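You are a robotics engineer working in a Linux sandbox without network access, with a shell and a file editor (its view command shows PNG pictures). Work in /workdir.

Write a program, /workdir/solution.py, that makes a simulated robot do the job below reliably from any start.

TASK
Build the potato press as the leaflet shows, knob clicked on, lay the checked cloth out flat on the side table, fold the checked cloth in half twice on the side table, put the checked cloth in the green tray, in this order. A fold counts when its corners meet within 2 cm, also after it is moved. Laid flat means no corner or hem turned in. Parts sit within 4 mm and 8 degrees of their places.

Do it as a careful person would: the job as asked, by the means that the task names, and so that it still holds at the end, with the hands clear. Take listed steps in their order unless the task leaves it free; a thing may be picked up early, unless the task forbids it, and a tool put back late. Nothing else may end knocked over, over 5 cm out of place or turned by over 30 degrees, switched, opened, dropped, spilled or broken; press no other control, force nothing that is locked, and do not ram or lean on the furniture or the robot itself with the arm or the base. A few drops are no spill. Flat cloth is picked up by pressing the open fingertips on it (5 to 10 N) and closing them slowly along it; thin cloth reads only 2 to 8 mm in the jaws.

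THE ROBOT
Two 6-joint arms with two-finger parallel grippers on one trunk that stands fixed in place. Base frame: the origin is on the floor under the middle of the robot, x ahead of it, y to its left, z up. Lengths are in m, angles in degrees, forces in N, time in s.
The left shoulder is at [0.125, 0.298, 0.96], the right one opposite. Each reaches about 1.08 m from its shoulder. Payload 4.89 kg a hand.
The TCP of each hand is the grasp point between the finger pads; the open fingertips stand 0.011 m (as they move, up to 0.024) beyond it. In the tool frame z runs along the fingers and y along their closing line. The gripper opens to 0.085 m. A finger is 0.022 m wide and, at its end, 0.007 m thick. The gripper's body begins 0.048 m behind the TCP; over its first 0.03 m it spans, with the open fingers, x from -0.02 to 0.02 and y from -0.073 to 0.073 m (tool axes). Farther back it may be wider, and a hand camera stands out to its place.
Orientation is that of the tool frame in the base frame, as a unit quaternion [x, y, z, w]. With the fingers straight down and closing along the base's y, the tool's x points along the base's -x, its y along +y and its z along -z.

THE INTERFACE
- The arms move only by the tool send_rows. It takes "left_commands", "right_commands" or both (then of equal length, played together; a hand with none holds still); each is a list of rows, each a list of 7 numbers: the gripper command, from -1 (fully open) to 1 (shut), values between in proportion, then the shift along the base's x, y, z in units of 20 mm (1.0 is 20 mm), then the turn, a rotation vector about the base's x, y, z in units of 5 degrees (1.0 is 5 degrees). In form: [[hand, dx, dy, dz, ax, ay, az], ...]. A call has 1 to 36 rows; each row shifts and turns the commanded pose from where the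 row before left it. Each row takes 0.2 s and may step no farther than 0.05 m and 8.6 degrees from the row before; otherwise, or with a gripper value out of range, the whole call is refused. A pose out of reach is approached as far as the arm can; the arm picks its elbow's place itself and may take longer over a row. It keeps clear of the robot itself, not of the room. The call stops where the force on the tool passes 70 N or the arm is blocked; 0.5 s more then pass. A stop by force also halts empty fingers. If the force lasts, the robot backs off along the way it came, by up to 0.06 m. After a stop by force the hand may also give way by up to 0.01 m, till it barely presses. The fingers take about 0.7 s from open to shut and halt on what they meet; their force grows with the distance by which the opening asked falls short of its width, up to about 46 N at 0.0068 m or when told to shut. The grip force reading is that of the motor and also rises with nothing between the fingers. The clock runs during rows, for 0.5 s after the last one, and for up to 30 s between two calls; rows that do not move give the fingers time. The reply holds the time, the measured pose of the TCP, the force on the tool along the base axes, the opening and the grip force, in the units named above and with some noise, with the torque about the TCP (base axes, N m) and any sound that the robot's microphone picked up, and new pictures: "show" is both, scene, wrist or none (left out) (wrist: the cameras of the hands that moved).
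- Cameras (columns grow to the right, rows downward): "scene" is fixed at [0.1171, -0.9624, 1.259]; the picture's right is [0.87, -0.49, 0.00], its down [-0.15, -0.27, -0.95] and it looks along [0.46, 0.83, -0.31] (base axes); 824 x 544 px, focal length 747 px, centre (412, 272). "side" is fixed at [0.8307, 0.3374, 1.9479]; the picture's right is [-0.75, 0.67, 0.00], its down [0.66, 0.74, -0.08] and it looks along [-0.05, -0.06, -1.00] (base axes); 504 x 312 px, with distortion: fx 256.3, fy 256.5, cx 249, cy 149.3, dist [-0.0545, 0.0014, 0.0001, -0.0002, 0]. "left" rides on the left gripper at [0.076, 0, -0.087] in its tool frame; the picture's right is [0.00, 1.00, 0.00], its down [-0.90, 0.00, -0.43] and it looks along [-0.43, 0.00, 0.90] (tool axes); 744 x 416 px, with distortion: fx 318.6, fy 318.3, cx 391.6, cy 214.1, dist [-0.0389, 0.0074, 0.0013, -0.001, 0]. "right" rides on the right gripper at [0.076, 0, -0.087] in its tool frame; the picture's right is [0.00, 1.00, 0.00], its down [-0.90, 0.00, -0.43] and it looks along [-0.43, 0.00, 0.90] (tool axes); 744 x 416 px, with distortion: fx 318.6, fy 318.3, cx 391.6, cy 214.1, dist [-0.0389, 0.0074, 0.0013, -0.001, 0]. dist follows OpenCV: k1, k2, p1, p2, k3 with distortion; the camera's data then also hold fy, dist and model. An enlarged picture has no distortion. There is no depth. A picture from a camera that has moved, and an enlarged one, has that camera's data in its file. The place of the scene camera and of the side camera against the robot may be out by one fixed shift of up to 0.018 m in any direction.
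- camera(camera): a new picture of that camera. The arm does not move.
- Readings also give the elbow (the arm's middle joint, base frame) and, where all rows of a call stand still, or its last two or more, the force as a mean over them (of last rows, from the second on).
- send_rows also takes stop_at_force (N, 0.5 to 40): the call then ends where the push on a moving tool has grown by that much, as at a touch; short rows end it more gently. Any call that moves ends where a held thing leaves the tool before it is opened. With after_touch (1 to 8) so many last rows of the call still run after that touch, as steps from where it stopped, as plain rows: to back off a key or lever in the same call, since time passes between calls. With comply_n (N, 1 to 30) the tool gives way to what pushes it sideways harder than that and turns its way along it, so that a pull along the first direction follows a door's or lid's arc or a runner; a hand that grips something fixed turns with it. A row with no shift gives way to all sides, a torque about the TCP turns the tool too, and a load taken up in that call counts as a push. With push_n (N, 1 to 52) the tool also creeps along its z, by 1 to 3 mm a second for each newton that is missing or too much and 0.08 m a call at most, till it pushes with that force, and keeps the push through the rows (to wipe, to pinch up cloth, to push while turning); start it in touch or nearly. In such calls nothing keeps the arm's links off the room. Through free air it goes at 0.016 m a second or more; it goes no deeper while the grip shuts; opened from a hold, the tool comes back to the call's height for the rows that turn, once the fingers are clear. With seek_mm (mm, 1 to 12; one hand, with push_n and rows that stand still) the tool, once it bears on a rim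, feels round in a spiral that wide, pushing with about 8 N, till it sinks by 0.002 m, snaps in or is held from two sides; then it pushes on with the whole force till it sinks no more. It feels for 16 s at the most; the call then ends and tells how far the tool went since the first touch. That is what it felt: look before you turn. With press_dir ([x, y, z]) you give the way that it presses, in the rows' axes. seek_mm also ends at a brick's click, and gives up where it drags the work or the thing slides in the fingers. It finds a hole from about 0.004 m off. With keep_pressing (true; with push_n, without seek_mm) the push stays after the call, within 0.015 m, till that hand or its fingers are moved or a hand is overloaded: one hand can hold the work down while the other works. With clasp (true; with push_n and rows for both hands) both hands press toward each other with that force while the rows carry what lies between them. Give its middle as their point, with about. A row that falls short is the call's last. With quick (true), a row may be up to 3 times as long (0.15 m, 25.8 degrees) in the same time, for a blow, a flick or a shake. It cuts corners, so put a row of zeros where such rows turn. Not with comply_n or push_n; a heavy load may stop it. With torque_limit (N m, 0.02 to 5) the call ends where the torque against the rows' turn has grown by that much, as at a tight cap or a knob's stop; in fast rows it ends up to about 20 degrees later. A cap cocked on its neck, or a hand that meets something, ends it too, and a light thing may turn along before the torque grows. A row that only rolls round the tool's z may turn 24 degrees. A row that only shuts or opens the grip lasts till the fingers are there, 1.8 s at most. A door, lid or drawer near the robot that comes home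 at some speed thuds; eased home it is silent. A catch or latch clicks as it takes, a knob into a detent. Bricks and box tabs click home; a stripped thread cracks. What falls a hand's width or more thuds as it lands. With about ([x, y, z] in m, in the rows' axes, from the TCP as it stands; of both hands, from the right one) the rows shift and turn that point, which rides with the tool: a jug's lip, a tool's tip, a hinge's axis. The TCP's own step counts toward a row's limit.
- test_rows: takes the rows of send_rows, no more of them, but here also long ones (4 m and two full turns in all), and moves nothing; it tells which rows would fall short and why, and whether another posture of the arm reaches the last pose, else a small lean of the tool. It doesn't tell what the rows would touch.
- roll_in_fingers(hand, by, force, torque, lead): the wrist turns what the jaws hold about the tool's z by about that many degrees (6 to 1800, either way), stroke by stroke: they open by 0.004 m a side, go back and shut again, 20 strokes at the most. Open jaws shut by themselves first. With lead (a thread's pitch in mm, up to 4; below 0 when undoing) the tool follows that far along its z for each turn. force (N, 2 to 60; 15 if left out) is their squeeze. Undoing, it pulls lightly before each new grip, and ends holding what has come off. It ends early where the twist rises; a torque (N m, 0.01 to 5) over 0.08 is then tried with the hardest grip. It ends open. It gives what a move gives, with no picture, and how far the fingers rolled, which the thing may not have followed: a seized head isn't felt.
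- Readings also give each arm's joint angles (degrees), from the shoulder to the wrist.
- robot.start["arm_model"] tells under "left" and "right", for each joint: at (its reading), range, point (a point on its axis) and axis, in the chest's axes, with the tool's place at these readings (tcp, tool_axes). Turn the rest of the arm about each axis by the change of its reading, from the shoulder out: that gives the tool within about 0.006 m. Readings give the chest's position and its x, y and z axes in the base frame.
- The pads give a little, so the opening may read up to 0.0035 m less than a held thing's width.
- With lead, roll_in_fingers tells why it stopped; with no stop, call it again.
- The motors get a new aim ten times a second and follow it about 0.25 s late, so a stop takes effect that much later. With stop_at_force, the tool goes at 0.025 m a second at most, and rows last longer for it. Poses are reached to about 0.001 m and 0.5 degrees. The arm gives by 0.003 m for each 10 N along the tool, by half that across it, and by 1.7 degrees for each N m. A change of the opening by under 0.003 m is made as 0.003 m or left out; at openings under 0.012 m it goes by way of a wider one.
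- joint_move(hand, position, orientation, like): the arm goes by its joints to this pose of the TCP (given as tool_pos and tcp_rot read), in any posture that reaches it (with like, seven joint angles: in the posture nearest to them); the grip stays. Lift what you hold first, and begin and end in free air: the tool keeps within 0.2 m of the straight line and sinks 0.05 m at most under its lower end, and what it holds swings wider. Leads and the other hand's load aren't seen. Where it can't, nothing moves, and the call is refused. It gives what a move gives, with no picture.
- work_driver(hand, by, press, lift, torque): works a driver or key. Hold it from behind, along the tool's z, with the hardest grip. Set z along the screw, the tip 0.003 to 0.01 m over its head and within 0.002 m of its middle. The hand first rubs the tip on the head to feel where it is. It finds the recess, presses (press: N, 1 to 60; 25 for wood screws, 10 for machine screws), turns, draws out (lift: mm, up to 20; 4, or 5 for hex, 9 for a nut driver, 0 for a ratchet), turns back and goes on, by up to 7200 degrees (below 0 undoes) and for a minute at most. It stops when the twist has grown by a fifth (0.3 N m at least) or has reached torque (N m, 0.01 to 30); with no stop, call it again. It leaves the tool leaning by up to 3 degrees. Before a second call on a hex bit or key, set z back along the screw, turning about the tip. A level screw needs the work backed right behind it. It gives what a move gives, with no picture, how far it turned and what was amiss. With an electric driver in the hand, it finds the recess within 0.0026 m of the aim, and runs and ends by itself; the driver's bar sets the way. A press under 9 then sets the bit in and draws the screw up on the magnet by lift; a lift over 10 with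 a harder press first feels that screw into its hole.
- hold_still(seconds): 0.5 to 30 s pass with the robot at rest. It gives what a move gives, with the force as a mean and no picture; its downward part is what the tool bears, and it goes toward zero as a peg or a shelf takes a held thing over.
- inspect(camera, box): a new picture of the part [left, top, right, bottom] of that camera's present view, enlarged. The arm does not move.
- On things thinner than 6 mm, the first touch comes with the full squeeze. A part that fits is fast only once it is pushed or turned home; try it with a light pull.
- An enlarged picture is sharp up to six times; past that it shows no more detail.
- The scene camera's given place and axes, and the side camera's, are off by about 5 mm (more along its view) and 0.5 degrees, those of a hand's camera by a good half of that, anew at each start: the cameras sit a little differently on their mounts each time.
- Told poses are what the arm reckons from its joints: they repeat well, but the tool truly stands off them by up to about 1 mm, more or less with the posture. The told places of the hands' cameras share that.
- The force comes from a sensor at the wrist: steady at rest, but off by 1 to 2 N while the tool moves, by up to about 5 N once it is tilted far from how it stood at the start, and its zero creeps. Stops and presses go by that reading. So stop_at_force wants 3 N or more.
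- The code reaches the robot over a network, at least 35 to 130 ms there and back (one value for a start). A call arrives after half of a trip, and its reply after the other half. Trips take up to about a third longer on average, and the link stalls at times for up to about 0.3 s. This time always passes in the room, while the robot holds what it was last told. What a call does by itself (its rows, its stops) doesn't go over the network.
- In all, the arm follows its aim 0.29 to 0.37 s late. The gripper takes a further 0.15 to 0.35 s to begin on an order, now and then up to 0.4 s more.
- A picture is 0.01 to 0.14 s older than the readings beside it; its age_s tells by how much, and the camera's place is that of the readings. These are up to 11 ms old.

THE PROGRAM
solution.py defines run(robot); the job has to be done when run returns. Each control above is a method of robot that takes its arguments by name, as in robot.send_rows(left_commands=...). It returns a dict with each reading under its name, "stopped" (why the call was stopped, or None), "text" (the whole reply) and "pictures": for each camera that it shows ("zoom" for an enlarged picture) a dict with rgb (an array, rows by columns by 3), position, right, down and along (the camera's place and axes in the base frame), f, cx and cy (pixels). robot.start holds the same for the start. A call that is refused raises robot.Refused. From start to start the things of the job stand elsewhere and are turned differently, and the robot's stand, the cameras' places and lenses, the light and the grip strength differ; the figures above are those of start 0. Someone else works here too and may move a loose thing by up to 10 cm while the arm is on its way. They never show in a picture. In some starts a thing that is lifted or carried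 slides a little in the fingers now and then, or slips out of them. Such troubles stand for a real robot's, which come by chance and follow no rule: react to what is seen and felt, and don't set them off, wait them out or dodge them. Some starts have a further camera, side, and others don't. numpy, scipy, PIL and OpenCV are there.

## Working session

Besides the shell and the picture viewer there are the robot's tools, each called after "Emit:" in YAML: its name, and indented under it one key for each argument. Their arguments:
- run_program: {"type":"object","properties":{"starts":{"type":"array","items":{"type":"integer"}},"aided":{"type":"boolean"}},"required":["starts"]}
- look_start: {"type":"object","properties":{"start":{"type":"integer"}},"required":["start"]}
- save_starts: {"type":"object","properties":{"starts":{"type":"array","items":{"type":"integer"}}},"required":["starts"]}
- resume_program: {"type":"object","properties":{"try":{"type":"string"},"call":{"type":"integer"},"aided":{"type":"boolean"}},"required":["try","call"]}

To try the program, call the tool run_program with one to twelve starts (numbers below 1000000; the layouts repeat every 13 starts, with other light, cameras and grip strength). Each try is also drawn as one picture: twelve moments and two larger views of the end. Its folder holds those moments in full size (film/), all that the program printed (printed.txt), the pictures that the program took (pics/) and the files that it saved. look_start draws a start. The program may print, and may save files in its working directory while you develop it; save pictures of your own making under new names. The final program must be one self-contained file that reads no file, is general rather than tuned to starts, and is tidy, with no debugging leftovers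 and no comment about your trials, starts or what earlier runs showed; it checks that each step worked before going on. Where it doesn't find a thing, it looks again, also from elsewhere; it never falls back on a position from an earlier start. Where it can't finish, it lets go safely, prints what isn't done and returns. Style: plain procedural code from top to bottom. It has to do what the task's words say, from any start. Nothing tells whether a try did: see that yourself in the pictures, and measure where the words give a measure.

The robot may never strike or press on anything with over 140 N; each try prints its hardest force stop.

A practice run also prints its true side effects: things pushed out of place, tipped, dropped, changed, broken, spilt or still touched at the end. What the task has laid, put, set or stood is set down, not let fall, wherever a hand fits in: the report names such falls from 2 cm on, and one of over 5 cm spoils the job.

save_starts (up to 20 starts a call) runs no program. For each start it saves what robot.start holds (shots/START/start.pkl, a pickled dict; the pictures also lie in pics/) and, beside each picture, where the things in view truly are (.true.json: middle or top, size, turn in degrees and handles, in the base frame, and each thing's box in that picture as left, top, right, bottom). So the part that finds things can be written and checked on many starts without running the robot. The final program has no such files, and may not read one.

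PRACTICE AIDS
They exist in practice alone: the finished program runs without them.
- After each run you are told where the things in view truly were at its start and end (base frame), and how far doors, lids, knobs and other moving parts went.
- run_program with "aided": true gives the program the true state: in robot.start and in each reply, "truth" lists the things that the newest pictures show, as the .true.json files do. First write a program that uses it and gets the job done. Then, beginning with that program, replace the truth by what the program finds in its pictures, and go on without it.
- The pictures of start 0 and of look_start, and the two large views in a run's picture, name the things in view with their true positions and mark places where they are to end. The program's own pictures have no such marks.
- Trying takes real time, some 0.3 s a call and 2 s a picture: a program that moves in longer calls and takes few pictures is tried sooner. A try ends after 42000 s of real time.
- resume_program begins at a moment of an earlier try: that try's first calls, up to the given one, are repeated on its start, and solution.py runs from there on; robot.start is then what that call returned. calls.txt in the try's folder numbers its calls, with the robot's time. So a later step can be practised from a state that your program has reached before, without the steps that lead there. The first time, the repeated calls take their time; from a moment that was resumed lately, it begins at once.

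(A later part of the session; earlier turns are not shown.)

```bash
cd /workdir && sed -n '/^def fold_again/,/^def put_in/p' runs/014_start66/solution.py; sed -n '/^def pinch/,/^def holds/p' runs/014_start66/solution.py; cat dev/e10.py | sed -n 1,200p
```

```text
def fold_again(corners):
    """Lift the strip by its middle and lay it down doubled, the new fold just over the table's edge."""
    edge, y = state["edge"], state["tray side"] + 0.14
    open_side, fold_side = corners[1:3].mean(0), corners[[0, 3]].mean(0)
    inward = unit(fold_side - open_side)
    yaw = heading(corners[2:].mean(0) - corners[:2].mean(0))
    pinch({"left": (open_side + 0.018 * inward, yaw - 90), "right": (fold_side - 0.022 * inward, yaw + 90)}, 0.05, 0.0028)
    half = distance(tip("left"), tip("right")) / 2
    move({hand: [pose(hand, tip(hand)[:2], TABLE + 0.18, -90 * SIDE[hand])] for hand in HANDS}, step=0.04)
    way = ((0.275, 0.18, 10), (0.285, 0.16, 15), (0.225, 0.125, 15), (0.165, 0.07, 25), (0.105, 0.032, 38),
           (0.06, 0.018, 50), (0.03, 0.013, 62), (0.0, 0.011, 70), (-0.001, 0.005, 70))
    move_abreast([abreast((edge + x, y), TABLE + z, half, lean) for x, z, lean in way], step=0.03)
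    check_cloth_held(HANDS, 0.0028)
    probe("f2laid")
    draw_back(0.02)

    cloth = find_cloth(y)
    return cloth


def put_in_tray(cloth):
def pinch(spots, bite, thinnest=0.0009, thickest=0.012):
    """Press the open fingertips on the cloth and shut them slowly along it. spots: place and yaw by hand."""
    paths = {}
    for hand, (place, yaw) in spots.items():
        outward = yaw if abs(wrap(yaw - heading(place - ARM_BASE[hand][:2]))) < 90 else yaw + 180
        paths[hand] = [pose(hand, place, TABLE + z, yaw, give=outward) for z in (0.12, 0.06, 0.03, 0.014, 0.005)]
    move({hand: path[:2] for hand, path in paths.items()}, opening=bite)
    move({hand: path[2:] for hand, path in paths.items()}, step=0.02)
    set_fingers(spots, [bite, bite, *np.arange(bite - 0.005, 0.0115, -0.005), 0, 0, 0], push_n=7, press_dir=[0, 0, -1])
    move({hand: shifted(hand, [0, 0, 0.02]) for hand in spots}, step=0.02)
    check_cloth_held(spots, thinnest, thickest)


def check_cloth_held(hands, thinnest=0.0009, thickest=0.02):
    if not all(thinnest < width(hand) < thickest for hand in hands):
        raise Failed("the cloth is not in the fingers as it should be")


def release(hands, opening=0.04):
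    set_fingers(hands, [opening])
    move({hand: shifted(hand, [0, 0, 0.012], [0, 0, 0.03], [0, 0, 0.08]) for hand in hands})


def give_up_hold():
    """Lay whatever the fingers still hold of the cloth on the table, and let go of it."""
    hands = [hand for hand in HANDS if state["opening"][hand] == 0]
    if not hands:
        return
    middle = np.mean([tip(hand) for hand in hands], axis=0)
    if middle[2] > TABLE + 0.06 and max(width(hand) for hand in hands) > 0.0009:
        way = ((max(middle[0], state["edge"] + 0.1), TABLE + 0.12), (state["edge"] + 0.38, TABLE + 0.02))
        sideways = state["tray side"] + 0.19 - middle[1]
        move({hand: [pose(hand, tip(hand)[:2] + [x - middle[0], sideways], z, yaw_of(hand)) for x, z in way]
              for hand in hands}, step=0.04)
    release(hands)


def take_tips(cloth):
    """Pinch the tips that stick out of the crumpled cloth to the left and toward the robot.

    Gives the yaws at which they hang untwisted, or None if the left one had first to be drawn out.
    """
    left = outmost_tip(cloth, 100)
    right = outmost_tip(cloth, 157, away_from=left)
    inward = unit(cloth["middle"] - left)
    yaw = wrap(heading(inward) + 90, 180)
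    pinch({"left": (left + 0.016 * inward, yaw)}, 0.04)
    if distance(left, right) < 0.17:
        place = tip("left")[:2] + (0.215 - distance(left, right)) * along(70)
        move({"left": [pose("left", place, TABLE + 0.008, yaw)]}, step=0.02)
        release(["left"])
        return None
    across = unit((cloth["middle"] - right) * [1, 0.5])
    pinch({"right": (right + 0.015 * across, (heading(across) + 35) / 2)}, 0.04)
    return {"left": wrap(yaw - 70 - heading(inward)), "right": 50}


def take_near_corners(cloth, bite, inset):
    """Pinch the two corners next to the robot, one finger of each hand at the hem."""
    corners = {hand: outmost_tip(cloth, 180 - 45 * SIDE[hand]) for hand in HANDS}
    if distance(*corners.values()) < 0.17:
        return take_tips(cloth)
    inward = heading(corners["left"] - corners["right"]) - 90
    pinch({hand: (corners[hand] + 0.013 * along(inward - 90 * SIDE[hand]) + (inset + bite / 2) * along(inward),
                  inward - 90 * SIDE[hand]) for hand in HANDS}, bite, thickest=0.0065)
    return {"left": -90, "right": 90}


def spread(yaws, end):
    """Hang the cloth before the table, stretch it, and draw it up over the edge till the hands are `end` in."""
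    edge, y = state["edge"], state["tray side"] + CLOTH / 2 + 0.022
    half = np.clip(distance(tip("left"), tip("right")) / 2, 0.095, 0.13)

    def both(way):
        return {hand: [pose(hand, (edge + x, y + SIDE[hand] * half), TABLE + z, yaws[hand]) for x, z in way] for hand in HANDS}

    lift = {hand: [pose(hand, tip(hand)[:2] - [0.03, 0], TABLE + 0.16, yaws[hand])] for hand in HANDS}
    move({hand: lift[hand] + path for hand, path in both(((0.025, 0.34), (-0.055, 0.32))).items()})
    check_cloth_held(HANDS)
    wider = {hand: shifted(hand, [0, SIDE[hand] * (0.16 - half), 0]) for hand in HANDS}
    taut = move(wider, step=0.005, stop_at_force=4)
    check_cloth_held(HANDS)
    half = (tip("left")[1] - tip("right")[1]) / 2 - 0.001 * taut
    move(both(((-0.045, 0.1), (0.045, 0.04), (end - 0.02, 0.015), (end, 0.007))))
    check_cloth_held(HANDS)
    set_fingers(HANDS, [0.025])
    move(both(((end + 0.015, 0.009), (end + 0.035, 0.012), (end + 0.04, 0.027), (end + 0.02, 0.08))))


def smooth_far_corners(corners):
    """Stroke the two far corners outward with shut fingers and press them flat."""
    places = {"left": corners[2], "right": corners[3]}
    outward = {hand: unit(places[hand] - corners.mean(0)) for hand in HANDS}
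    way = ((0.06, 0.14), (0.06, 0.06), (0.05, 0.014), (0.03, 0.01), (0.02, 0.006), (0.011, 0.0045))
    move({hand: [pose(hand, places[hand] - back * outward[hand], TABLE + z, heading(outward[hand]) - 90 * SIDE[hand])
                 for back, z in way] for hand in HANDS}, opening=0.0)
    press_down(HANDS, 5, 8)
    move({hand: shifted(hand, [0, 0, 0.02], [0, 0, 0.08]) for hand in HANDS})


def lies_square(cloth, corners):
    """Whether the cloth shows its whole size, square to the table's edge and clear of it and of the tray."""
    return (cloth["area"] > 0.955 * CLOTH ** 2 and np.abs(sides_of(corners) - CLOTH - 0.002).max() < 0.014
            and abs(corners[0, 0] - corners[1, 0]) < 0.04 and corners[:, 0].min() > state["edge"] + 0.003
            and state["tray side"] - 0.005 < corners[:, 1].min() < state["tray side"] + 0.06)


def lay_flat():
    """Spread the cloth out till nothing is turned in. Gives its corners."""
    strokes, trouble = 0, "the cloth does not come flat"
    for attempt in range(14):
        try:
            cloth = find_cloth(state["tray side"] + 0.19)
            if cloth["area"] < 0.55 * CLOTH ** 2:
                yaws = take_tips(cloth)
            else:
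                corners = corners_of(cloth)
                gaps = corner_gaps(cloth, corners)
                if strokes is not None and lies_square(cloth, corners) and gaps[:2].max() < 0.01 and state["squared"]:
                    if strokes > 0 and gaps[2:].max() < 0.008:
                        return corners
                    if strokes < 2:
                        smooth_far_corners(corners)
                        strokes += 1
                        continue
                yaws = take_near_corners(cloth, *((0.035, -0.005), (0.045, -0.002))[state["misses"] % 2])
            if yaws:
                state["squared"] = yaws["right"] == 90
                spread(yaws, 0.33 if state["squared"] else 0.345)
                strokes = 0
        except Failed as reason:
            trouble = reason
            state["misses"] += 1
            give_up_hold()
    raise Failed(trouble)


def fold_once(corners):
    """Lift the cloth by the middles of its near and far hems and lay it down doubled. Gives the strip's corners."""
    near, far = corners[:2].mean(0), corners[2:].mean(0)
    inward = unit(far - near)
    pinch({"left": (far - 0.016 * inward, heading(corners[2] - corners[3]) - 90),
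           "right": (near + 0.015 * inward, heading(corners[1] - corners[0]) - 90)}, 0.05, thickest=0.0045)
    side, half = state["tray side"], distance(tip("left"), tip("right")) / 2
    lift = {hand: [pose(hand, tip(hand)[:2], TABLE + 0.08, yaw_of(hand))] for hand in HANDS}
    move(lift, step=0.03)
    probe("f1lift")
    way = ((0.21, 0.18), (0.31, 0.18), (0.32, 0.155), (0.27, 0.125), (0.22, 0.08), (0.16, 0.035), (0.11, 0.015), (0.06, 0.008))
    move({hand: [pose(hand, (state["edge"] + 0.19 + SIDE[hand] * half, side + y), TABLE + z, 0) for y, z in way]
          for hand in HANDS}, step=0.03)
    check_cloth_held(HANDS)
    release(HANDS)

    cloth = find_cloth(side + 0.12)
    corners = corners_of(cloth)
    if np.abs(sides_of(corners) - [0.17, 0.342, 0.17, 0.342]).max() > 0.014:
        raise Failed("the corners of the first fold do not meet")
    return corners


def abreast(middle, z, half, lean, toward=0.0):
    """Poses of both hands side by side, `half` from a place, the cameras outward, leant toward a heading."""
    return {hand: pose(hand, middle + SIDE[hand] * half * along(toward + 90), z, toward - 90 * SIDE[hand], lean, toward)
            for hand in (HANDS if half else ["right"])}


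def move_abreast(poses, **options):
    move({hand: [pair[hand] for pair in poses] for hand in poses[0]}, **options)


def draw_back(opening, hands=HANDS):
    """Open the fingers a little and draw the hands back along them."""
    move({hand: shifted(hand, *[[0, 0, 0.004]] * 3) for hand in hands}, opening=opening)
    move({hand: shifted(hand, *np.outer([-0.015, -0.035, -0.08], turn_of(hand).apply([0, 0, 1]))) for hand in hands}, step=0.03)


def fold_again(corners):
    """Lift the strip by its middle and lay it down doubled, the new fold just over the table's edge."""
    edge, y = state["edge"], state["tray side"] + 0.14
    open_side, fold_side = corners[1:3].mean(0), corners[[0, 3]].mean(0)
    inward = unit(fold_side - open_side)
    yaw = heading(corners[2:].mean(0) - corners[:2].mean(0))
    pinch({"left": (open_side + 0.018 * inward, yaw - 90), "right": (fold_side - 0.022 * inward, yaw + 90)}, 0.05, 0.0028)
    half = distance(tip("left"), tip("right")) / 2
    move({hand: [pose(hand, tip(hand)[:2], TABLE + 0.18, -90 * SIDE[hand])] for hand in HANDS}, step=0.04)
    way = ((0.275, 0.18, 10), (0.285, 0.16, 15), (0.225, 0.125, 15), (0.165, 0.07, 25), (0.105, 0.032, 38),
           (0.06, 0.018, 50), (0.03, 0.013, 62), (0.0, 0.011, 70), (-0.001, 0.005, 70))
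    move_abreast([abreast((edge + x, y), TABLE + z, half, lean) for x, z, lean in way], step=0.03)
    check_cloth_held(HANDS, 0.0028)
    probe("f2laid")
    draw_back(0.02)

    cloth = find_cloth(y)
    return cloth


def put_in_tray(cloth):
    """Take the folded cloth by the fold that overhangs the table and draw it over the far rim into the tray."""
    edge, half = state["edge"], carry_half()
    hands = HANDS if half else ["right"]
    across = cloth["hem"][cloth["hem"][:, 0] < edge + 0.03, 1]
    y = (across.min() + across.max()) / 2
    find_tray()
    if not half:
        park("left")
    raise_hands(hands)
    move({hand: [pose(hand, (edge - 0.01, y + SIDE[hand] * 1.9 * half), TABLE + 0.2, -90 * SIDE[hand], 30)] for hand in hands}, opening=0.05)
    move_abreast([abreast((edge + x, y), TABLE + z, half, 72) for x, z in ((-0.055, 0.04), (-0.04, 0.002), (-0.002, -0.004))], step=0.04)
    probe("clamp0")
    for x, z, opening in ((0.0, 0.002, 0.03), (0.001, 0.005, 0.015)):
        move_abreast([abreast((edge + x, y), TABLE + z, half, 72)], step=0.003, opening=opening)
    set_fingers(hands, [0.0])
    probe("clamp1")
    check_cloth_held(hands, 0.003)

    tray, toward = state["tray"], state["tray heading"]
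    if not half:
        toward = wrap(toward - 15, 90) + 15
    lift = [abreast((edge + x, y), TABLE + z, half, lean) for x, z, lean in ((0.005, 0.03, 68), (0.085, 0.14, 45), (0.125, 0.2, 40))]
    over = [abreast((tray + (edge + 0.125, y)) / 2, TABLE + 0.21, half, 40, toward / 2)]
    move_abreast(lift + over, step=0.04)
    check_cloth_held(hands, 0.003)
    probe("carry")
    way = ((0.12, 0.2), (0.125, 0.15), (0.09, 0.12), (0.04, 0.075), (0.0, 0.04), (-0.03, 0.018), (-0.05, 0.011))
    move_abreast([abreast(tray + s * along(toward), FLOOR + z, half, 42, toward) for s, z in way], step=0.03)
    check_cloth_held(hands, 0.003)
    probe("intray")
    draw_back(0.016, hands)
    find_cloth(tray[1])


def carry_half():
    return 0.0


def probe(name):
    pass


# ---------------------------------------------------------------- the job

def begin(robot):
    state.update({"robot": robot, "now": robot.start, "mount": np.zeros(6), "press": None, "axis": None, "ruled out": [], "taken from": None,
                  "opening": dict.fromkeys(HANDS, OPEN), "squared": False, "misses": 0})
    state["camera"] = robot.camera(camera="left")["pictures"]["left"], turn_of("left"), tcp("left")
    park("right")


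def run(robot):
    begin(robot)
    try:
        build_press()
        state["edge"] = search("table's edge", front_edge, ((0.72, 0.1),) + LOOKOUTS)
        find_tray()
        make_room()
        put_in_tray(fold_again(fold_once(lay_flat())))
    except Failed as reason:
        print("Not done:", reason)
        give_up_hold()
    for hand in HANDS:
        park(hand)


# ================================================================ dev only: logging proxy
import pickle as _pk, sys as _sys, os as _os, traceback as _tb, functools as _ft, warnings as _w
_D = dict(n=0, truth=None, depth=0, calls=0)
def log(*a):
    with open('log.txt', 'a') as f: f.write(' '.join(str(x) for x in a) + '\n')
def _r(v, k=1000): return str((np.array(v, float) * k).round().astype(int).tolist()).replace(' ', '')
def startno(): return int(_os.getcwd().split('start')[-1].split('_')[0])
def _true(name):
    for t in _D['truth'] or []:
        if t['name'] == name: return t
def _who():
    f = _sys._getframe(2); out = []
    while f and f.f_code.co_name != '_solution_run':
        if not f.f_code.co_name.startswith(('_', '<')): out.append(f.f_code.co_name)
        f = f.f_back
    return out
def _cloth(tag):
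    t = _true('checked cloth')
    if t and 'own_corners' in t: log('CLOTH', tag, t.get('lies_open'), _r(np.array(t['own_corners']) - [0, 0, .74]))
class _Proxy:
    def __init__(s, r): s._r = r; s.start = r.start; s.Refused = r.Refused
    def __getattr__(s, k):
        fn = getattr(s._r, k)
        def _call(**kw):
            r = fn(**kw); who = _who(); _D['calls'] += 1
            if k in ('camera', 'inspect'):
                _D['truth'] = r.get('truth'); _D['n'] += 1
                p = list(r['pictures'].values())[0]
                tag = _D.pop('tag', None) or '-'.join([w for w in who if w not in ('look', 'look_over', 'search', 'run')][:2]).replace('_', '')+('Z' if k == 'inspect' else '')
< truncated lines 314-316 >
...           if 'findcloth' in tag and k == 'inspect': _cloth(tag)
            elif k == 'send_rows':
                hs = [h for h in HANDS if h + '_commands' in kw]
                odd = [l[:150] for l in r['text'].split('\n') if 'reach' in l or 'short' in l or 'meet' in l or 'heard' in l or 'felt' in l]
                log('  %.1f #%d' % (r['clock'], _D['calls']), '/'.join([w for w in who if w not in ('send', 'move', 'run')][:3]), len(kw[hs[0] + '_commands']),
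                    *['%s %s F%s w%.1f' % (h[0], _r(np.array(r[h + '_tool_pos']) + Rotation.from_quat(r[h + '_tcp_rot']).apply([0, 0, TIP])), _r(r[h + '_force'], 1), 1000 * r[h + '_grip_width']) for h in hs],
                    ('STOP ' + r['stopped'][:110]) if r['stopped'] else '', ('ODD ' + str(odd)) if odd else '')
            return r
        return _call
def _trace(name, show=lambda v: ''):
    fn = globals()[name]
    @_ft.wraps(fn)
    def _w(*a, **k):
        try: v = fn(*a, **k)
        except Failed as e: log('FAIL', name, [x for x in a if isinstance(x, str)], e); raise
        log('OK', name, [x for x in a if isinstance(x, str)], show(v)); return v
    globals()[name] = _w
def _f(v): return np.round(v, 4).tolist() if v is not None else None
for _n in ('take', 'put_on', 'sits_in_press', 'aim_at_press', 'click', 'lies_square', 'corners_of', 'corner_gaps', 'sides_of', 'front_edge', 'outmost_tip'): _trace(_n, lambda v: _f(np.array(v, float)) if v is not None else '')
for _n in ('build_press', 'make_room', 'lay_flat', 'fold_once', 'fold_again', 'put_in_tray', 'take_tips', 'take_near_corners', 'spread', 'smooth_far_corners', 'pinch', 'give_up_hold', 'put_back'):
    if _n in globals(): _trace(_n)
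_trace('outline', lambda v: (_f(v[0]), round(v[1], 2))); _trace('spot', lambda v: (_f(v[0]), round(v[1], 2)))
_trace('mount_error', lambda v: (_f(v[0]), round(v[1], 5))); _trace('tray_in', lambda v: v and (_f(v[0]), round(v[1], 1)))
_trace('cloth_in', lambda v: round(v['area'] / CLOTH ** 2, 3))
def probe(name):
    for cam in PROBES.get(name, ()):
        _D['tag'] = name + cam[0]
        if cam == 'scene':
            if 'scene' not in _D: _D['scene'] = state['robot']._r.camera(camera='scene')['pictures']['scene']; _D['calls'] += 1
            c = _D['scene']; m = np.mean([tip(h) for h in HANDS if state['opening'][h] < 0.06] or [tip('right')], 0); m[2] = max(0.76, m[2] - 0.06); u = project(c, m[:2] + [0.04, 0], m[2]); s = 0.18 * c['f'] / ((m - c['position']) @ c['along'])
            b = np.clip([u - [s, .6 * s], u + [s, .6 * s]], 0, c['rgb'].shape[1::-1]).astype(int).ravel().tolist()
            if b[2] > b[0] + 20 and b[3] > b[1] + 20: state['robot'].inspect(camera='scene', box=b)
            else: state['robot'].camera(camera='scene')
        else: state['robot'].camera(camera=cam)
    if name in PROBES: _cloth(name)
PROBES = dict(f1lift=('left', 'right'), f2laid=('right',), clamp0=('right',), clamp1=('right',), carry=('scene',), intray=('right', 'scene'))
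_solution_run = run
def run(robot):
    try: (globals().get('experiment') or _solution_run)(_Proxy(robot))
    except Exception: log('CRASH', _tb.format_exc()); print(_tb.format_exc()[-600:])
    log('END', state['now']['clock'])
def carry_half():
    return 0.064 if startno() % 13 in (1, 3, 4, 6, 9, 11) else 0.0
STARTS = [0,1,3,8,13,14,16,21,26,27,29,34]
PARK = ([0.55, -0.28, 1.0], down(0))
def atp(h, p, yaw, *g):
    t = head(np.array(p[:2]) - [0.06, 0.42 * SG[h]]); t = yaw if abs(wrap(yaw - t)) < 90 else yaw + 180
    for lean in range(0, 50, 2):
        w = at(p, down(yaw, lean, t), *g)
        if slack(h, w[0], w[1]) > 0.012: break
    return w
def pinch2(spots, ws, push=7, per=0.005):
    """spots: hand -> (xy, yaw)"""
    play({h: [atp(h, [*p, Z + dz], R, gcmd(ws)) for dz in (0.08, 0.03, 0.014, 0.005)] for h, (p, R) in spots.items()}, step=0.05)
    gs = [gcmd(ws)] * 2 + [gcmd(x) for x in np.arange(ws - per, 0.0115, -per)] + [1.0] * 3
    t = S['r']['clock']
    note(S['robot'].send_rows(**{h + '_commands': [[float(g), 0,0,0,0,0,0] for g in gs] for h in spots}, push_n=push, press_dir=[0,0,-1]))
    for h in spots:
        S['g'][h] = 1.0; st(h, 'pinch %.1fs' % (S['r']['clock'] - t))
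def near_corners():
    c = corners(); o = np.argsort(c[:,0]); near = sorted(o[:2], key=lambda i: -c[i,1])
    out = {}
    for h, i, j in ((HANDS[0], *near), (HANDS[1], *near[::-1])):
        v = unit((c[j] - c[i])[:2]); u = np.array([-v[1], v[0]]); u *= np.sign(u[0])
        out[h] = (c[i,:2] + 0.013 * v, u)
    return out
def corner_pinch():
    done = {}
    for w, o in ((0.035, -0.005), (0.045, -0.002), (0.045, 0.008)):
        f = {h: v for h, v in near_corners().items() if h not in done}
        spots = {h: (p + (o + w / 2) * d, head(d) - 90 * SG[h]) for h, (p, d) in f.items()}
        pinch(spots, w)
        play({h: [(pos(h) + [0, 0, 0.015], None)] for h in spots}, step=0.015)
        for h in spots:
            ok = 0.0009 < width(h) < 0.0062
            print('TRIAL', h, w, o, ok, width(h), S['r'][h + '_grip_force'])
            if ok: done[h] = 1
            else:
                grip(h, gcmd(0.04)); go(h, pos(h) + [0, 0, 0.05]); snap(h, 'miss')
        if len(done) == 2: return True
def hang(yaws, yc, s0, z):
    play({h: [atr(h, tip(h) + [-0.03, 0, 0.15], yaws[h]), atr(h, [0.62, yc + SG[h] * s0, z + 0.02], yaws[h]), atr(h, [0.54, yc + SG[h] * s0, z], yaws[h])] for h in HANDS}, step=0.05)
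def stretch(half, f=6):
    s0 = (tip('left')[1] - tip('right')[1]) / 2
    play({h: [(pos(h) + [0, SG[h] * (half - s0), 0], None)] for h in HANDS}, step=0.005, stop_at_force=f)
    s = (tip('left')[1] - tip('right')[1]) / 2
    print('span', 2 * s, width('left'), width('right'), force('left'), force('right'))
    return s - (0.005 if f == 6 else 0.001) * bool(S['r']['stopped'])
def flat_view(yc, name):
    play({'left': [([0.87, yc, 1.16], down(0), -1.0) if False else atr('left', [0.72, yc, 1.136], 0, -1.0)], 'right': [(*PARK, -1.0)]}, step=0.05)
    zoom('left', [0.78, yc, Z], 0.24, name); ct(name)
def drag(yaws, yc, half, xe, comb):
    play({h: [atr(h, [x, yc + SG[h] * half, z], yaws[h]) for x, z in ((0.55, 0.84), (0.64, 0.78), (xe - 0.02, Z + 0.015), (xe, Z + 0.007))] for h in HANDS}, step=0.05)
    grip(HANDS, gcmd(0.025 if comb else 0.04), 1)
    way = {0: ((0, 0, 0.012), (0, 0, 0.03), (0, 0, 0.07)), 1: ((0.015, 0, 0.002), (0.035, 0, 0.005), (0.04, 0, 0.02), (0.02, 0, 0.07)),
           2: ((0.012, 0.001, 0.002), (0.024, 0.004, 0.001), (0.036, 0.010, -0.002), (0.046, 0.016, -0.003), (0.046, 0.016, -0.003), (0.048, 0.018, 0.02), (0.02, 0.01, 0.07))}[comb]
    play({h: [atr(h, tip(h) + [x, SG[h] * y, z], yaws[h]) for x, y, z in way] for h in HANDS}, step=0.05)
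def square():
    c = corners()[:, :2]; o = np.argsort(c[:,0]); near = sorted(o[:2], key=lambda i: -c[i,1]); far = sorted(o[2:], key=lambda i: -c[i,1])
    return c, near, far
def iron(mode):
    c, near, far = square(); v = unit(c[near[0]] - c[near[1]]); u = np.array([v[1], -v[0]]); m = c[near].mean(0)
    C = {h: m + 0.33 * u + SG[h] * 0.165 * v for h in HANDS}; D = {h: unit(u + SG[h] * v) for h in HANDS}
    way = ((-0.06, 0.06), (-0.05, 0.012), (-0.03, 0.008), (-0.018, 0.004), (-0.008, 0.0025))
    Yw = {h: head(D[h]) - 90 * SG[h] for h in HANDS}
    play({h: [atr(h, [*(C[h] + s * D[h]), Z + z + 0.002], Yw[h], 1.0) for s, z in way] for h in HANDS}, step=0.05)
    if mode == 2:
        note(S['robot'].send_rows(**{h + '_commands': [[1.0, 0, 0, 0, 0, 0, 0]] * 8 for h in HANDS}, push_n=5, press_dir=[0, 0, -1]))
    print('iron', tip('left'), tip('right'), force('left'), force('right')); snap('left', 'iron'); ct('iron')
    play({h: [atr(h, tip(h) + [0, 0, z], Yw[h]) for z in (0.02, 0.08)] for h in HANDS}, step=0.05)
def tested(path):
    rows = {}
    for h in path:
        cur = (pos(h), rot(h)); rows[h + '_commands'] = []
        for w in path[h]:
            rows[h + '_commands'].append([1.0, *map(float, (w[0] - cur[0]) / 0.02), *map(float, (w[1] * cur[1].inv()).as_rotvec(degrees=True) / 5)]); cur = w
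    return S['robot'].test_rows(**rows)['text']
def run(robot):
    init(robot)
    idx = STARTS.index(startno())
    IR = (idx + idx // 4) % 3; W2 = [0.05, 0.08][(idx + idx // 4) % 2]; over = [0.016, 0.022, 0.028][idx // 4]
    print('start', startno(), 'iron', IR, W2, over)
    c = corners(); m = np.array(truth('checked cloth')['centre'])
    tr = truth('cloth tray'); a = np.radians(tr['yaw'] % 90); ty = tr['top'][1] + 0.115 * (np.cos(a) + np.sin(a)) - 0.008
    yc = ty + 0.016 + 0.165
    d = unit((m - c[3])[:2]); yl = wrap(head(d) + 90, 180); relL = head(d) - yl
    p = c[3,:2] + 0.016 * d
    play({'left': [([p[0]-0.05, p[1], 0.95], down(yl), gcmd(0.045))], 'right': [([0.6,0.0,1.0], down(20))]}, step=0.05)
    d = unit((m - c[0])[:2] * [1, 0.5]); yr = 0.5 * (head(d) + 35)
    pinch({'left': (p, yl)}, 0.04)
    pinch({'right': (c[0,:2] + 0.015 * d, yr)}, 0.04)
    yaws = {'left': wrap(-70 - relL), 'right': 50}
    hang(yaws, yc, 0.11, 1.06); half = stretch(0.155)
    drag(yaws, yc, half, 0.94, 0); flat_view(yc, 'flat')
    Y = {'left': -90, 'right': 90}
    for k in range(3):
        c = corners(); sides = np.linalg.norm(c - np.roll(c, 1, 0), axis=1)
        print('sides', sides.round(3), truth('checked cloth')['lies_open'])
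        if k and sides.min() > 0.3 and truth('checked cloth')['lies_open'] > 0.93: break
        if k == 2 or truth('checked cloth')['lies_open'] < 0.5 or not corner_pinch(): return
        hang(Y, yc, 0.13, 1.06); half = stretch(0.165, 4)
        drag(Y, yc, half, 0.92 if IR else 0.91, 1 if IR else 2)
        if IR:
            snap('left', 'combed'); ct('combed'); iron(IR)
        flat_view(yc, 'flat')
    Y1 = {'left': 0, 'right': 0}
    for k in range(2):
        c, near, far = square()
        mid = {'left': c[far].mean(0), 'right': c[near].mean(0)}; v = unit(c[near[0]] - c[near[1]]); u = np.array([v[1], -v[0]])
        mid['left'] = mid['right'] + 0.33 * u
        pinch2({h: (mid[h] - SG[h] * 0.014 * u, head(u) + Y1[h]) for h in HANDS}, 0.05)
        play({h: [(pos(h) + [0, 0, 0.02], None)] for h in HANDS}, step=0.02)
        print('F1PINCH', width('left'), width('right')); snap('right', 'f1p'); ct('f1p')
        if min(width(h) for h in HANDS) > 0.0009: break
        grip(HANDS, gcmd(0.05)); play({h: [(pos(h) + [0, 0, 0.05], None)] for h in HANDS}); snap('left', 'miss')
    else: return
    half = np.linalg.norm(tip('left') - tip('right')) / 2; ye = ty + 0.06
    way = [(yc, 0.86), (yc + 0.02, 0.92), (ty + 0.31, 0.92), (ty + 0.32, 0.895), (ty + 0.27, 0.865), (ty + 0.22, 0.82), (ty + 0.16, 0.775), (ty + 0.11, 0.755), (ye, 0.748)]
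    play({h: [atr(h, [0.785 + SG[h] * half, y, z], Y1[h]) for y, z in way] for h in HANDS}, step=0.03)
    grip(HANDS, gcmd(0.04), 1)
    p = {h: [(pos(h) + [0, 0, z], None) for z in (0.012, 0.03, 0.07)] for h in HANDS}
    p['right'].append(([0.55, -0.15, 0.95], down(45))); p['left'].append(([0.85, yc, 0.95], down(-45)))
    p['right'].append(([0.55, -0.2, 0.95], down(90))); p['left'].append(([0.785, ye + 0.06, 1.0], down(-90)))
    play(p, step=0.05)
    zoom('left', [0.785, ye + 0.06, Z], 0.2, 'f1'); ct('f1')
    c1 = corners(); print('GAPS1', (c1[[near[0], far[0]]] - c1[[near[1], far[1]]]).round(3).tolist())
    c = corners()[:, :2]
    u = unit(c[far[0]] - c[near[0]]); v = np.array([-u[1], u[0]]); m = c[near].mean(0) + 0.165 * u
    gap = abs((c[near[0]] - c[near[1]]) @ v)
    spots = {'left': m - (0.013 + gap / 2) * v, 'right': m - (0.162 - 0.017) * v}
    pinch2({h: (spots[h], head(u) + Y[h]) for h in HANDS}, W2)
    play({h: [(pos(h) + [0, 0, 0.03], None)] for h in HANDS}, step=0.015)
    print('F2PINCH', width('left'), width('right')); snap('right', 'f2p'); snap('left', 'f2p')
    half = np.linalg.norm(spots['left'] - spots['right']) / 2; yc = ty + 0.14
    def low(h, x, z, lean, *g): return atb(h, [x, yc + SG[h] * half, z], down(Y[h], lean, 0), *g)
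    play({h: [atr(h, [*tip(h)[:2], 0.92], Y[h]), low(h, 0.87, 0.92, 10), low(h, 0.88, 0.90, 15)] for h in HANDS}, step=0.04)
    snap('right', 'f2hang'); ct('f2hang')
    xe = 0.6 - over + 0.5 * W2 - 0.002
    play({h: [low(h, x, z, l) for x, z, l in ((0.82, 0.865, 15), (0.76, 0.81, 20), (0.70, 0.768, 28), (0.65, 0.754, 35), (xe, 0.75, 40))] for h in HANDS}, step=0.03)
    szoom([0.66, yc, Z + 0.03], 0.15, 'f2laid'); ct('f2laid')
    play({h: [low(h, xe, 0.753, 40, gcmd(0.02))] * 3 for h in HANDS})
    p = {h: [(pos(h) - s * rot(h).apply([0, 0, 1]), None) for s in (0.015, 0.035, 0.08)] for h in HANDS}
    p['left'].append(([0.66, yc + 0.0, 0.98], down(-90), -1.0)); p['right'].append(([0.55, yc - 0.25, 0.95], down(90), gcmd(0.05)))
    play(p, step=0.03)
    zoom('left', [0.66, yc, Z], 0.15, 'f2'); ct('f2')
    c = corners(); print('GAPS2', (c - c.mean(0)).round(3).tolist())
    szoom([0.62, yc, Z], 0.12, 'f2side')
    def low(h, x, z, lean, *g): return at([x, yc + SG[h] * half, z], down(Y[h], lean, 0), *g)
    play({h: [at([0.58, yc + SG[h] * 0.09, 0.88], down(Y[h], 30, 0), gcmd(0.05)), low(h, 0.54, 0.78, 72), low(h, 0.555, 0.742, 72), low(h, 0.593, 0.736, 72)] for h in HANDS}, step=0.04)
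    snap('left', 'clamp0'); szoom([0.6, yc, Z], 0.08, 'clamp0s')
    play({h: [low(h, 0.596, 0.742, 72, gcmd(0.03)), low(h, 0.598, 0.745, 72, gcmd(0.015)), low(h, 0.598, 0.745, 72, 1.0)] for h in HANDS}, step=0.003)
    grip(HANDS, 1.0, 1)
    print('CLAMP', width('left'), width('right')); snap('left', 'clamp1'); szoom([0.6, yc, Z], 0.08, 'clamp1s')
    play({h: [low(h, 0.6, 0.77, 68), low(h, 0.68, 0.88, 45), low(h, 0.72, 0.94, 25)] for h in HANDS}, step=0.04)
    szoom([0.72, yc, 0.85], 0.18, 'carry'); ct('carry'); print('HELD', width('left'), width('right'))
    T = np.array(tr['top'][:2]); a0 = (tr['yaw'] + 45) % 90 - 45; best = None
    for a in (a0, a0 - 90 * np.sign(a0)):
        d = dirv(a); n = dirv(a + 90)
        path = {h: [atb(h, [*((T + [0.72, yc]) / 2 + SG[h] * half * dirv(a / 2 + 90)), 0.95], down(a / 2 + Y[h], 20, a / 2))] for h in HANDS}
        for h in HANDS:
            for s, z in ((0.07, 0.19), (0.09, 0.175), (0.088, 0.15), (0.055, 0.128), (0.0, 0.072), (-0.042, 0.026), (-0.065, 0.011)):
                path[h].append(atb(h, [*(T + s * d + SG[h] * half * n), 0.744 + z], down(a + Y[h], 15, a)))
        t = tested(path); print('TEST', a, t[:300].replace('\n', ' | '))
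        if best is None or ('meet' in best[1] and 'meet' not in t): best = (path, t)
    play(best[0], step=0.03)
    szoom([*T, Z + 0.03], 0.2, 'intray'); ct('intray')
    grip(HANDS, gcmd(0.02), 1)
    p = {h: [(pos(h) - s * rot(h).apply([0, 0, 1]), None) for s in (0.02, 0.04, 0.1)] for h in HANDS}
    p['left'].append(([0.6, 0.3, 1.05], down(0))); p['right'].append(atr('right', [T[0] - 0.03, T[1], 1.02], 0, -1.0))
    play(p, step=0.04)
    zoom('right', [*T, Z], 0.17, 'end'); ct('end')
    c = corners(); print('GAPS3', (c - c.mean(0)).round(3).tolist())
```

```bash
cd /workdir && for d in 014_start65 014_start66 014_start67 014_start73 017_start81 017_start80; do echo == $d; grep -E "pinch/fold_(once|again)|CLOTH.*foldonce" runs/$d/log.txt | head -9| cut -c1-130; done; for d in runs/011_*; do echo $d $(grep -hE "^start|F2PINCH|F1PINCH|GAPS" $d/log.txt $d/printed.txt 2>/dev/null | cut -c1-150 | tr '\n' ' '); done
```

```text
== 014_start65
  294.2 #179 pinch/fold_once 14 l [943,149,799] F[0,0,0] w50.5 r [635,153,800] F[-1,0,0] w50.5  
  295.8 #180 pinch/fold_once 4 l [942,149,745] F[0,0,0] w50.5 r [635,151,745] F[0,0,0] w50.5  
  310.6 #181 set_fingers/pinch/fold_once 12 l [943,149,742] F[-1,0,7] w2.5 r [636,152,742] F[0,1,7] w2.7  
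  311.7 #182 pinch/fold_once 2 l [942,149,758] F[0,-1,0] w2.5 r [635,152,758] F[0,0,-1] w2.7  
CLOTH findcloth-foldonceZ 0.49 [[615,177,1],[953,173,1],[952,180,9],[623,176,3]]
  333.3 #196 pinch/fold_again 14 l [786,163,800] F[0,0,0] w50.5 r [783,33,800] F[0,0,0] w50.5  
  334.8 #197 pinch/fold_again 4 l [786,163,745] F[0,0,0] w50.5 r [782,33,745] F[0,0,0] w50.5  
  340.3 #198 set_fingers/pinch/fold_again 12 l [786,163,743] F[-2,1,7] w4.0 r [783,34,742] F[0,1,6] w3.5  
  341.4 #199 pinch/fold_again 2 l [786,163,759] F[0,0,0] w4.0 r [782,33,758] F[0,0,0] w3.5  
== 014_start66
  282.4 #162 pinch/fold_once 15 l [943,160,800] F[0,0,0] w50.4 r [635,160,800] F[0,0,0] w50.4  
  283.9 #163 pinch/fold_once 4 l [942,161,745] F[0,0,0] w50.4 r [636,161,745] F[0,0,0] w50.4  
  298.2 #164 set_fingers/pinch/fold_once 12 l [942,160,742] F[-1,-1,7] w2.7 r [636,161,742] F[2,1,7] w2.3  
  299.3 #165 pinch/fold_once 2 l [942,161,757] F[0,0,0] w2.7 r [635,161,757] F[0,0,0] w2.3  
CLOTH findcloth-foldonceZ 0.53 [[955,174,1],[618,172,4],[614,179,6],[949,171,15]]
  321.4 #179 pinch/fold_again 14 l [784,159,801] F[-1,0,1] w50.4 r [783,31,800] F[0,0,0] w50.4  
  322.9 #180 pinch/fold_again 4 l [784,161,745] F[0,0,0] w50.4 r [783,31,745] F[0,0,0] w50.4  
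  330.1 #181 set_fingers/pinch/fold_again 12 l [784,161,743] F[1,-1,7] w3.2 r [783,31,742] F[-1,-1,9] w3.6  
  331.2 #182 pinch/fold_again 2 l [783,161,759] F[0,-1,0] w3.2 r [783,31,757] F[0,1,0] w3.2  
== 014_start67
  516.6 #281 pinch/fold_once 15 l [945,160,799] F[0,0,0] w50.5 r [637,161,800] F[0,0,0] w49.9  
  518.2 #282 pinch/fold_once 4 l [944,159,746] F[0,0,0] w50.5 r [636,159,745] F[0,0,0] w49.9  
  527.1 #283 set_fingers/pinch/fold_once 12 l [945,160,743] F[0,3,7] w4.9 r [637,161,742] F[-2,1,7] w2.3  
  529.7 #284 pinch/fold_once 2 l [945,160,757] F[-1,1,0] w2.3 r [636,159,758] F[0,0,-1] w2.3  
CLOTH findcloth-foldonceZ 0.5 [[613,180,1],[951,180,1],[951,186,8],[618,182,1]]
  551.7 #298 pinch/fold_again 14 l [786,168,801] F[0,1,0] w49.9 r [784,40,800] F[0,0,0] w50.5  
  553.3 #299 pinch/fold_again 4 l [785,167,745] F[0,1,0] w49.9 r [784,39,745] F[0,0,0] w50.5  
  559.8 #300 set_fingers/pinch/fold_again 12 l [786,167,743] F[1,-1,7] w2.9 r [785,40,743] F[-2,1,7] w3.5  
  560.9 #301 pinch/fold_again 2 l [785,168,759] F[-1,0,-1] w2.9 r [784,39,758] F[0,2,-1] w3.5  
== 014_start73
  270.9 #164 pinch/fold_once 14 l [945,156,801] F[0,0,0] w50.3 r [638,146,801] F[0,0,-1] w50.0  
  272.4 #165 pinch/fold_once 4 l [944,156,745] F[0,0,1] w50.3 r [638,145,744] F[0,1,0] w50.0  
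  280.0 #166 set_fingers/pinch/fold_once 12 l [945,156,742] F[-2,0,8] w2.4 r [638,146,742] F[0,1,6] w2.4  
  281.1 #167 pinch/fold_once 2 l [944,156,758] F[-1,0,0] w2.4 r [638,145,758] F[0,1,-1] w2.4  
CLOTH findcloth-foldonceZ 0.49 [[616,184,1],[936,170,1],[952,192,14],[623,188,2]]
  303.6 #181 pinch/fold_again 14 l [783,175,800] F[0,0,0] w50.3 r [782,48,801] F[0,1,0] w50.0  
  305.1 #182 pinch/fold_again 4 l [784,174,745] F[0,0,0] w50.3 r [782,46,745] F[0,1,0] w50.0  
  310.9 #183 set_fingers/pinch/fold_again 12 l [785,173,743] F[1,0,7] w3.2 r [782,47,743] F[-1,1,7] w2.0  
  311.9 #184 pinch/fold_again 2 l [784,174,760] F[0,0,-1] w3.2 r [782,46,758] F[0,1,-1] w2.0  
== 017_start81
  251.9 #150 pinch/fold_once 12 l [776,335,859] F[0,0,-1] w50.4 r [788,31,861] F[-1,0,0] w50.4  
  253.8 #151 pinch/fold_once 6 l [776,335,745] F[0,0,0] w50.4 r [788,31,745] F[0,0,0] w50.4  
  258.9 #152 set_fingers/pinch/fold_once 12 l [777,335,741] F[1,0,7] w2.4 r [789,31,741] F[1,1,6] w2.4  
  261.0 #153 pinch/fold_once 2 l [776,335,757] F[-1,0,-1] w2.4 r [787,31,756] F[0,0,0] w2.4  
CLOTH findcloth-foldonceZ 0.52 [[618,200,9],[622,201,1],[956,194,1],[949,201,3]]
  286.9 #167 pinch/fold_again 12 l [783,185,860] F[0,0,-1] w49.9 r [784,56,860] F[0,0,0] w49.9  
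  288.8 #168 pinch/fold_again 6 l [785,185,745] F[0,0,-1] w49.9 r [783,55,745] F[0,0,0] w49.9  
  298.1 #169 set_fingers/pinch/fold_again 12 l [785,184,742] F[-1,0,7] w2.4 r [783,56,742] F[0,1,7] w3.6  
  299.2 #170 pinch/fold_again 2 l [785,184,758] F[0,1,-1] w2.4 r [783,56,757] F[0,1,0] w3.6  
== 017_start80
  275.1 #166 pinch/fold_once 12 l [771,316,860] F[0,-2,0] w50.4 r [783,13,860] F[0,0,0] w49.9  
  277.0 #167 pinch/fold_once 6 l [770,316,745] F[0,0,1] w50.4 r [784,12,745] F[0,0,1] w49.9  
  281.8 #168 set_fingers/pinch/fold_once 12 l [771,316,742] F[0,-2,7] w2.3 r [784,12,741] F[2,0,6] w2.3  
  282.9 #169 pinch/fold_once 2 l [770,316,759] F[0,-1,0] w2.3 r [784,12,758] F[0,-1,-1] w2.3  
CLOTH findcloth-foldonceZ 0.52 [[617,186,9],[619,185,1],[956,175,3],[945,182,1]]
  307.2 #183 pinch/fold_again 12 l [783,170,861] F[0,-1,1] w49.7 r [780,42,860] F[0,0,0] w50.4  
  309.1 #184 pinch/fold_again 6 l [783,170,744] F[0,-1,0] w49.7 r [780,40,745] F[0,-1,0] w50.4  
  318.1 #185 set_fingers/pinch/fold_again 12 l [783,169,743] F[0,-1,8] w2.3 r [781,40,742] F[1,1,7] w7.6  
  319.2 #186 pinch/fold_again 2 l [783,169,759] F[0,-1,0] w2.3 r [780,40,759] F[1,0,-1] w5.5  
runs/011_start0 start 0 iron 0 0.05 0.016 F1PINCH 0.0023 0.0023 GAPS1 [[-0.01, 0.001, 0.002], [-0.014, 0.051, 0.009]] F2PINCH 0.0023 0.0032 GAPS2 [[0.016, -0.026, -0.005], [0.017, -0.053, -0.005], [-0.015, 0.035, 0.009], [-0.017, 0.045, 0.002]] GAPS3 [[-0.005, -0.05, -0.002], [0.035, -0.056, -0.002], [0.009, 0.06, 0.002], [-0.038, 0.046, 0.003]]
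runs/011_start1 start 1 iron 1 0.08 0.016 F1PINCH 0.0024 0.0024 GAPS1 [[-0.007, -0.001, 0.009], [-0.019, 0.041, 0.007]] F2PINCH 0.0079 0.0092 GAPS2 [[0.011, -0.0, -0.001], [0.013, -0.04, -0.008], [-0.014, 0.018, 0.011], [-0.011, 0.023, -0.002]] GAPS3 [[0.016, -0.002, -0.004], [0.03, -0.03, -0.009], [-0.023, 0.016, 0.016], [-0.023, 0.016, -0.005]]
runs/011_start13 start 13 iron 2 0.08 0.022 F1PINCH 0.0023 0.0023 GAPS1 [[0.004, 0.004, 0.0], [0.0, 0.009, 0.009]] F2PINCH 0.0043 0.0043 GAPS2 [[0.004, -0.0, -0.004], [0.004, -0.006, -0.001], [0.001, 0.004, 0.009], [-0.008, 0.003, -0.006]] GAPS3 [[0.001, 0.002, -0.003], [0.008, 0.001, -0.003], [0.005, 0.006, 0.009], [-0.016, -0.007, -0.003]]
runs/011_start14 start 14 iron 0 0.05 0.022 F1PINCH 0.0023 0.0023 GAPS1 [[0.0, 0.003, 0.005], [0.001, 0.007, 0.007]] F2PINCH 0.0032 0.0037 GAPS2 [[0.005, -0.005, -0.002], [0.004, -0.002, -0.001], [-0.001, 0.006, 0.006], [-0.008, 0.001, -0.003]] GAPS3 [[0.012, -0.003, -0.001], [0.017, 0.003, -0.001], [-0.003, 0.011, 0.003], [-0.024, -0.01, -0.001]]
runs/011_start16 start 16 iron 1 0.08 0.022 F1PINCH 0.0024 0.0024 GAPS1 [[0.003, 0.003, 0.004], [-0.002, 0.004, 0.011]] F2PINCH 0.0048 0.004 GAPS2 [[0.006, -0.003, -0.004], [0.004, -0.002, -0.003], [0.002, 0.002, 0.009], [-0.01, 0.002, -0.004]] GAPS3 [[-0.096, -0.042, -0.002], [-0.074, -0.029, -0.002], [0.099, 0.038, 0.007], [0.07, 0.032, -0.002]]
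runs/011_start21 start 21 iron 2 0.05 0.022 F1PINCH 0.0027 0.0023 GAPS1 [[0.005, 0.01, 0.0], [0.0, 0.007, 0.003]] F2PINCH 0.0034 0.0053 GAPS2 [[0.004, -0.003, -0.001], [0.005, -0.002, -0.0], [-0.001, 0.003, 0.004], [-0.006, 0.002, -0.002]] GAPS3 [[0.002, -0.002, -0.001], [0.005, -0.008, -0.001], [0.003, 0.005, 0.004], [-0.011, 0.004, -0.001]]
runs/011_start26 start 26 iron 1 0.05 0.028 F1PINCH 0.0024 0.0024 GAPS1 [[0.004, 0.004, 0.0], [0.001, 0.008, 0.014]] F2PINCH 0.0041 0.0035 GAPS2 [[0.007, -0.004, -0.005], [0.005, -0.007, -0.003], [0.001, 0.006, 0.012], [-0.014, 0.005, -0.002]] GAPS3 [[0.012, 0.004, -0.004], [0.019, -0.001, -0.003], [0.005, 0.01, 0.011], [-0.037, -0.012, -0.004]]
runs/011_start27 start 27 iron 2 0.08 0.028 F1PINCH 0.0023 0.0023 GAPS1 [[-0.001, 0.003, 0.004], [-0.001, 0.01, 0.009]] F2PINCH 0.0056 0.005 GAPS2 [[0.002, -0.001, -0.003], [0.003, -0.005, -0.001], [-0.001, 0.005, 0.009], [-0.003, 0.001, -0.004]] GAPS3 [[0.0, 0.001, -0.002], [0.008, -0.002, -0.003], [0.004, 0.004, 0.007], [-0.013, -0.003, -0.003]]
runs/011_start29 start 29 iron 0 0.05 0.028 F1PINCH 0.0022 0.0022 GAPS1 [[0.004, 0.001, 0.007], [-0.001, 0.009, 0.006]] F2PINCH 0.0059 0.0052 GAPS2 [[0.005, -0.003, -0.003], [0.006, -0.004, -0.002], [-0.002, 0.007, 0.009], [-0.01, 0.001, -0.003]] GAPS3 [[0.0, -0.003, -0.003], [0.004, -0.006, -0.003], [0.006, 0.004, 0.007], [-0.011, 0.005, -0.003]]
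runs/011_start3 start 3 iron 2 0.05 0.016 F1PINCH 0.0025 0.0025 GAPS1 [[0.002, 0.003, 0.006], [0.0, 0.014, 0.01]] F2PINCH 0.0047 0.0051 GAPS2 [[0.001, 0.001, -0.003], [0.004, -0.008, -0.002], [0.001, 0.005, 0.009], [-0.007, 0.002, -0.005]] GAPS3 [[-0.044, -0.026, 0.0], [0.013, -0.013, 0.0], [0.034, 0.027, 0.0], [-0.004, 0.014, 0.0]]
runs/011_start34 start 34 iron 1 0.08 0.028 F1PINCH 0.0024 0.0024 GAPS1 [[0.013, -0.012, 0.002], [0.0, 0.003, 0.008]] F2PINCH 0.004 0.0035 GAPS2 [[0.007, 0.018, -0.001], [0.007, -0.016, -0.002], [0.003, -0.007, 0.005], [-0.018, 0.004, -0.001]] GAPS3 [[0.015, 0.012, -0.004], [0.002, -0.016, -0.003], [0.002, -0.01, 0.007], [-0.02, 0.014, -0.002]]
runs/011_start8 start 8 iron 0 0.08 0.016 F1PINCH 0.0023 0.0023 GAPS1 [[-0.011, 0.005, -0.001], [-0.013, 0.039, 0.001]] F2PINCH 0.0099 0.003 GAPS2 [[0.021, -0.034, -0.004], [0.023, -0.05, -0.004], [-0.02, 0.039, 0.002], [-0.023, 0.045, 0.005]] GAPS3 [[-0.075, 0.088, -0.015], [-0.099, 0.04, -0.013], [0.094, -0.078, 0.022], [0.08, -0.05, 0.008]]
```

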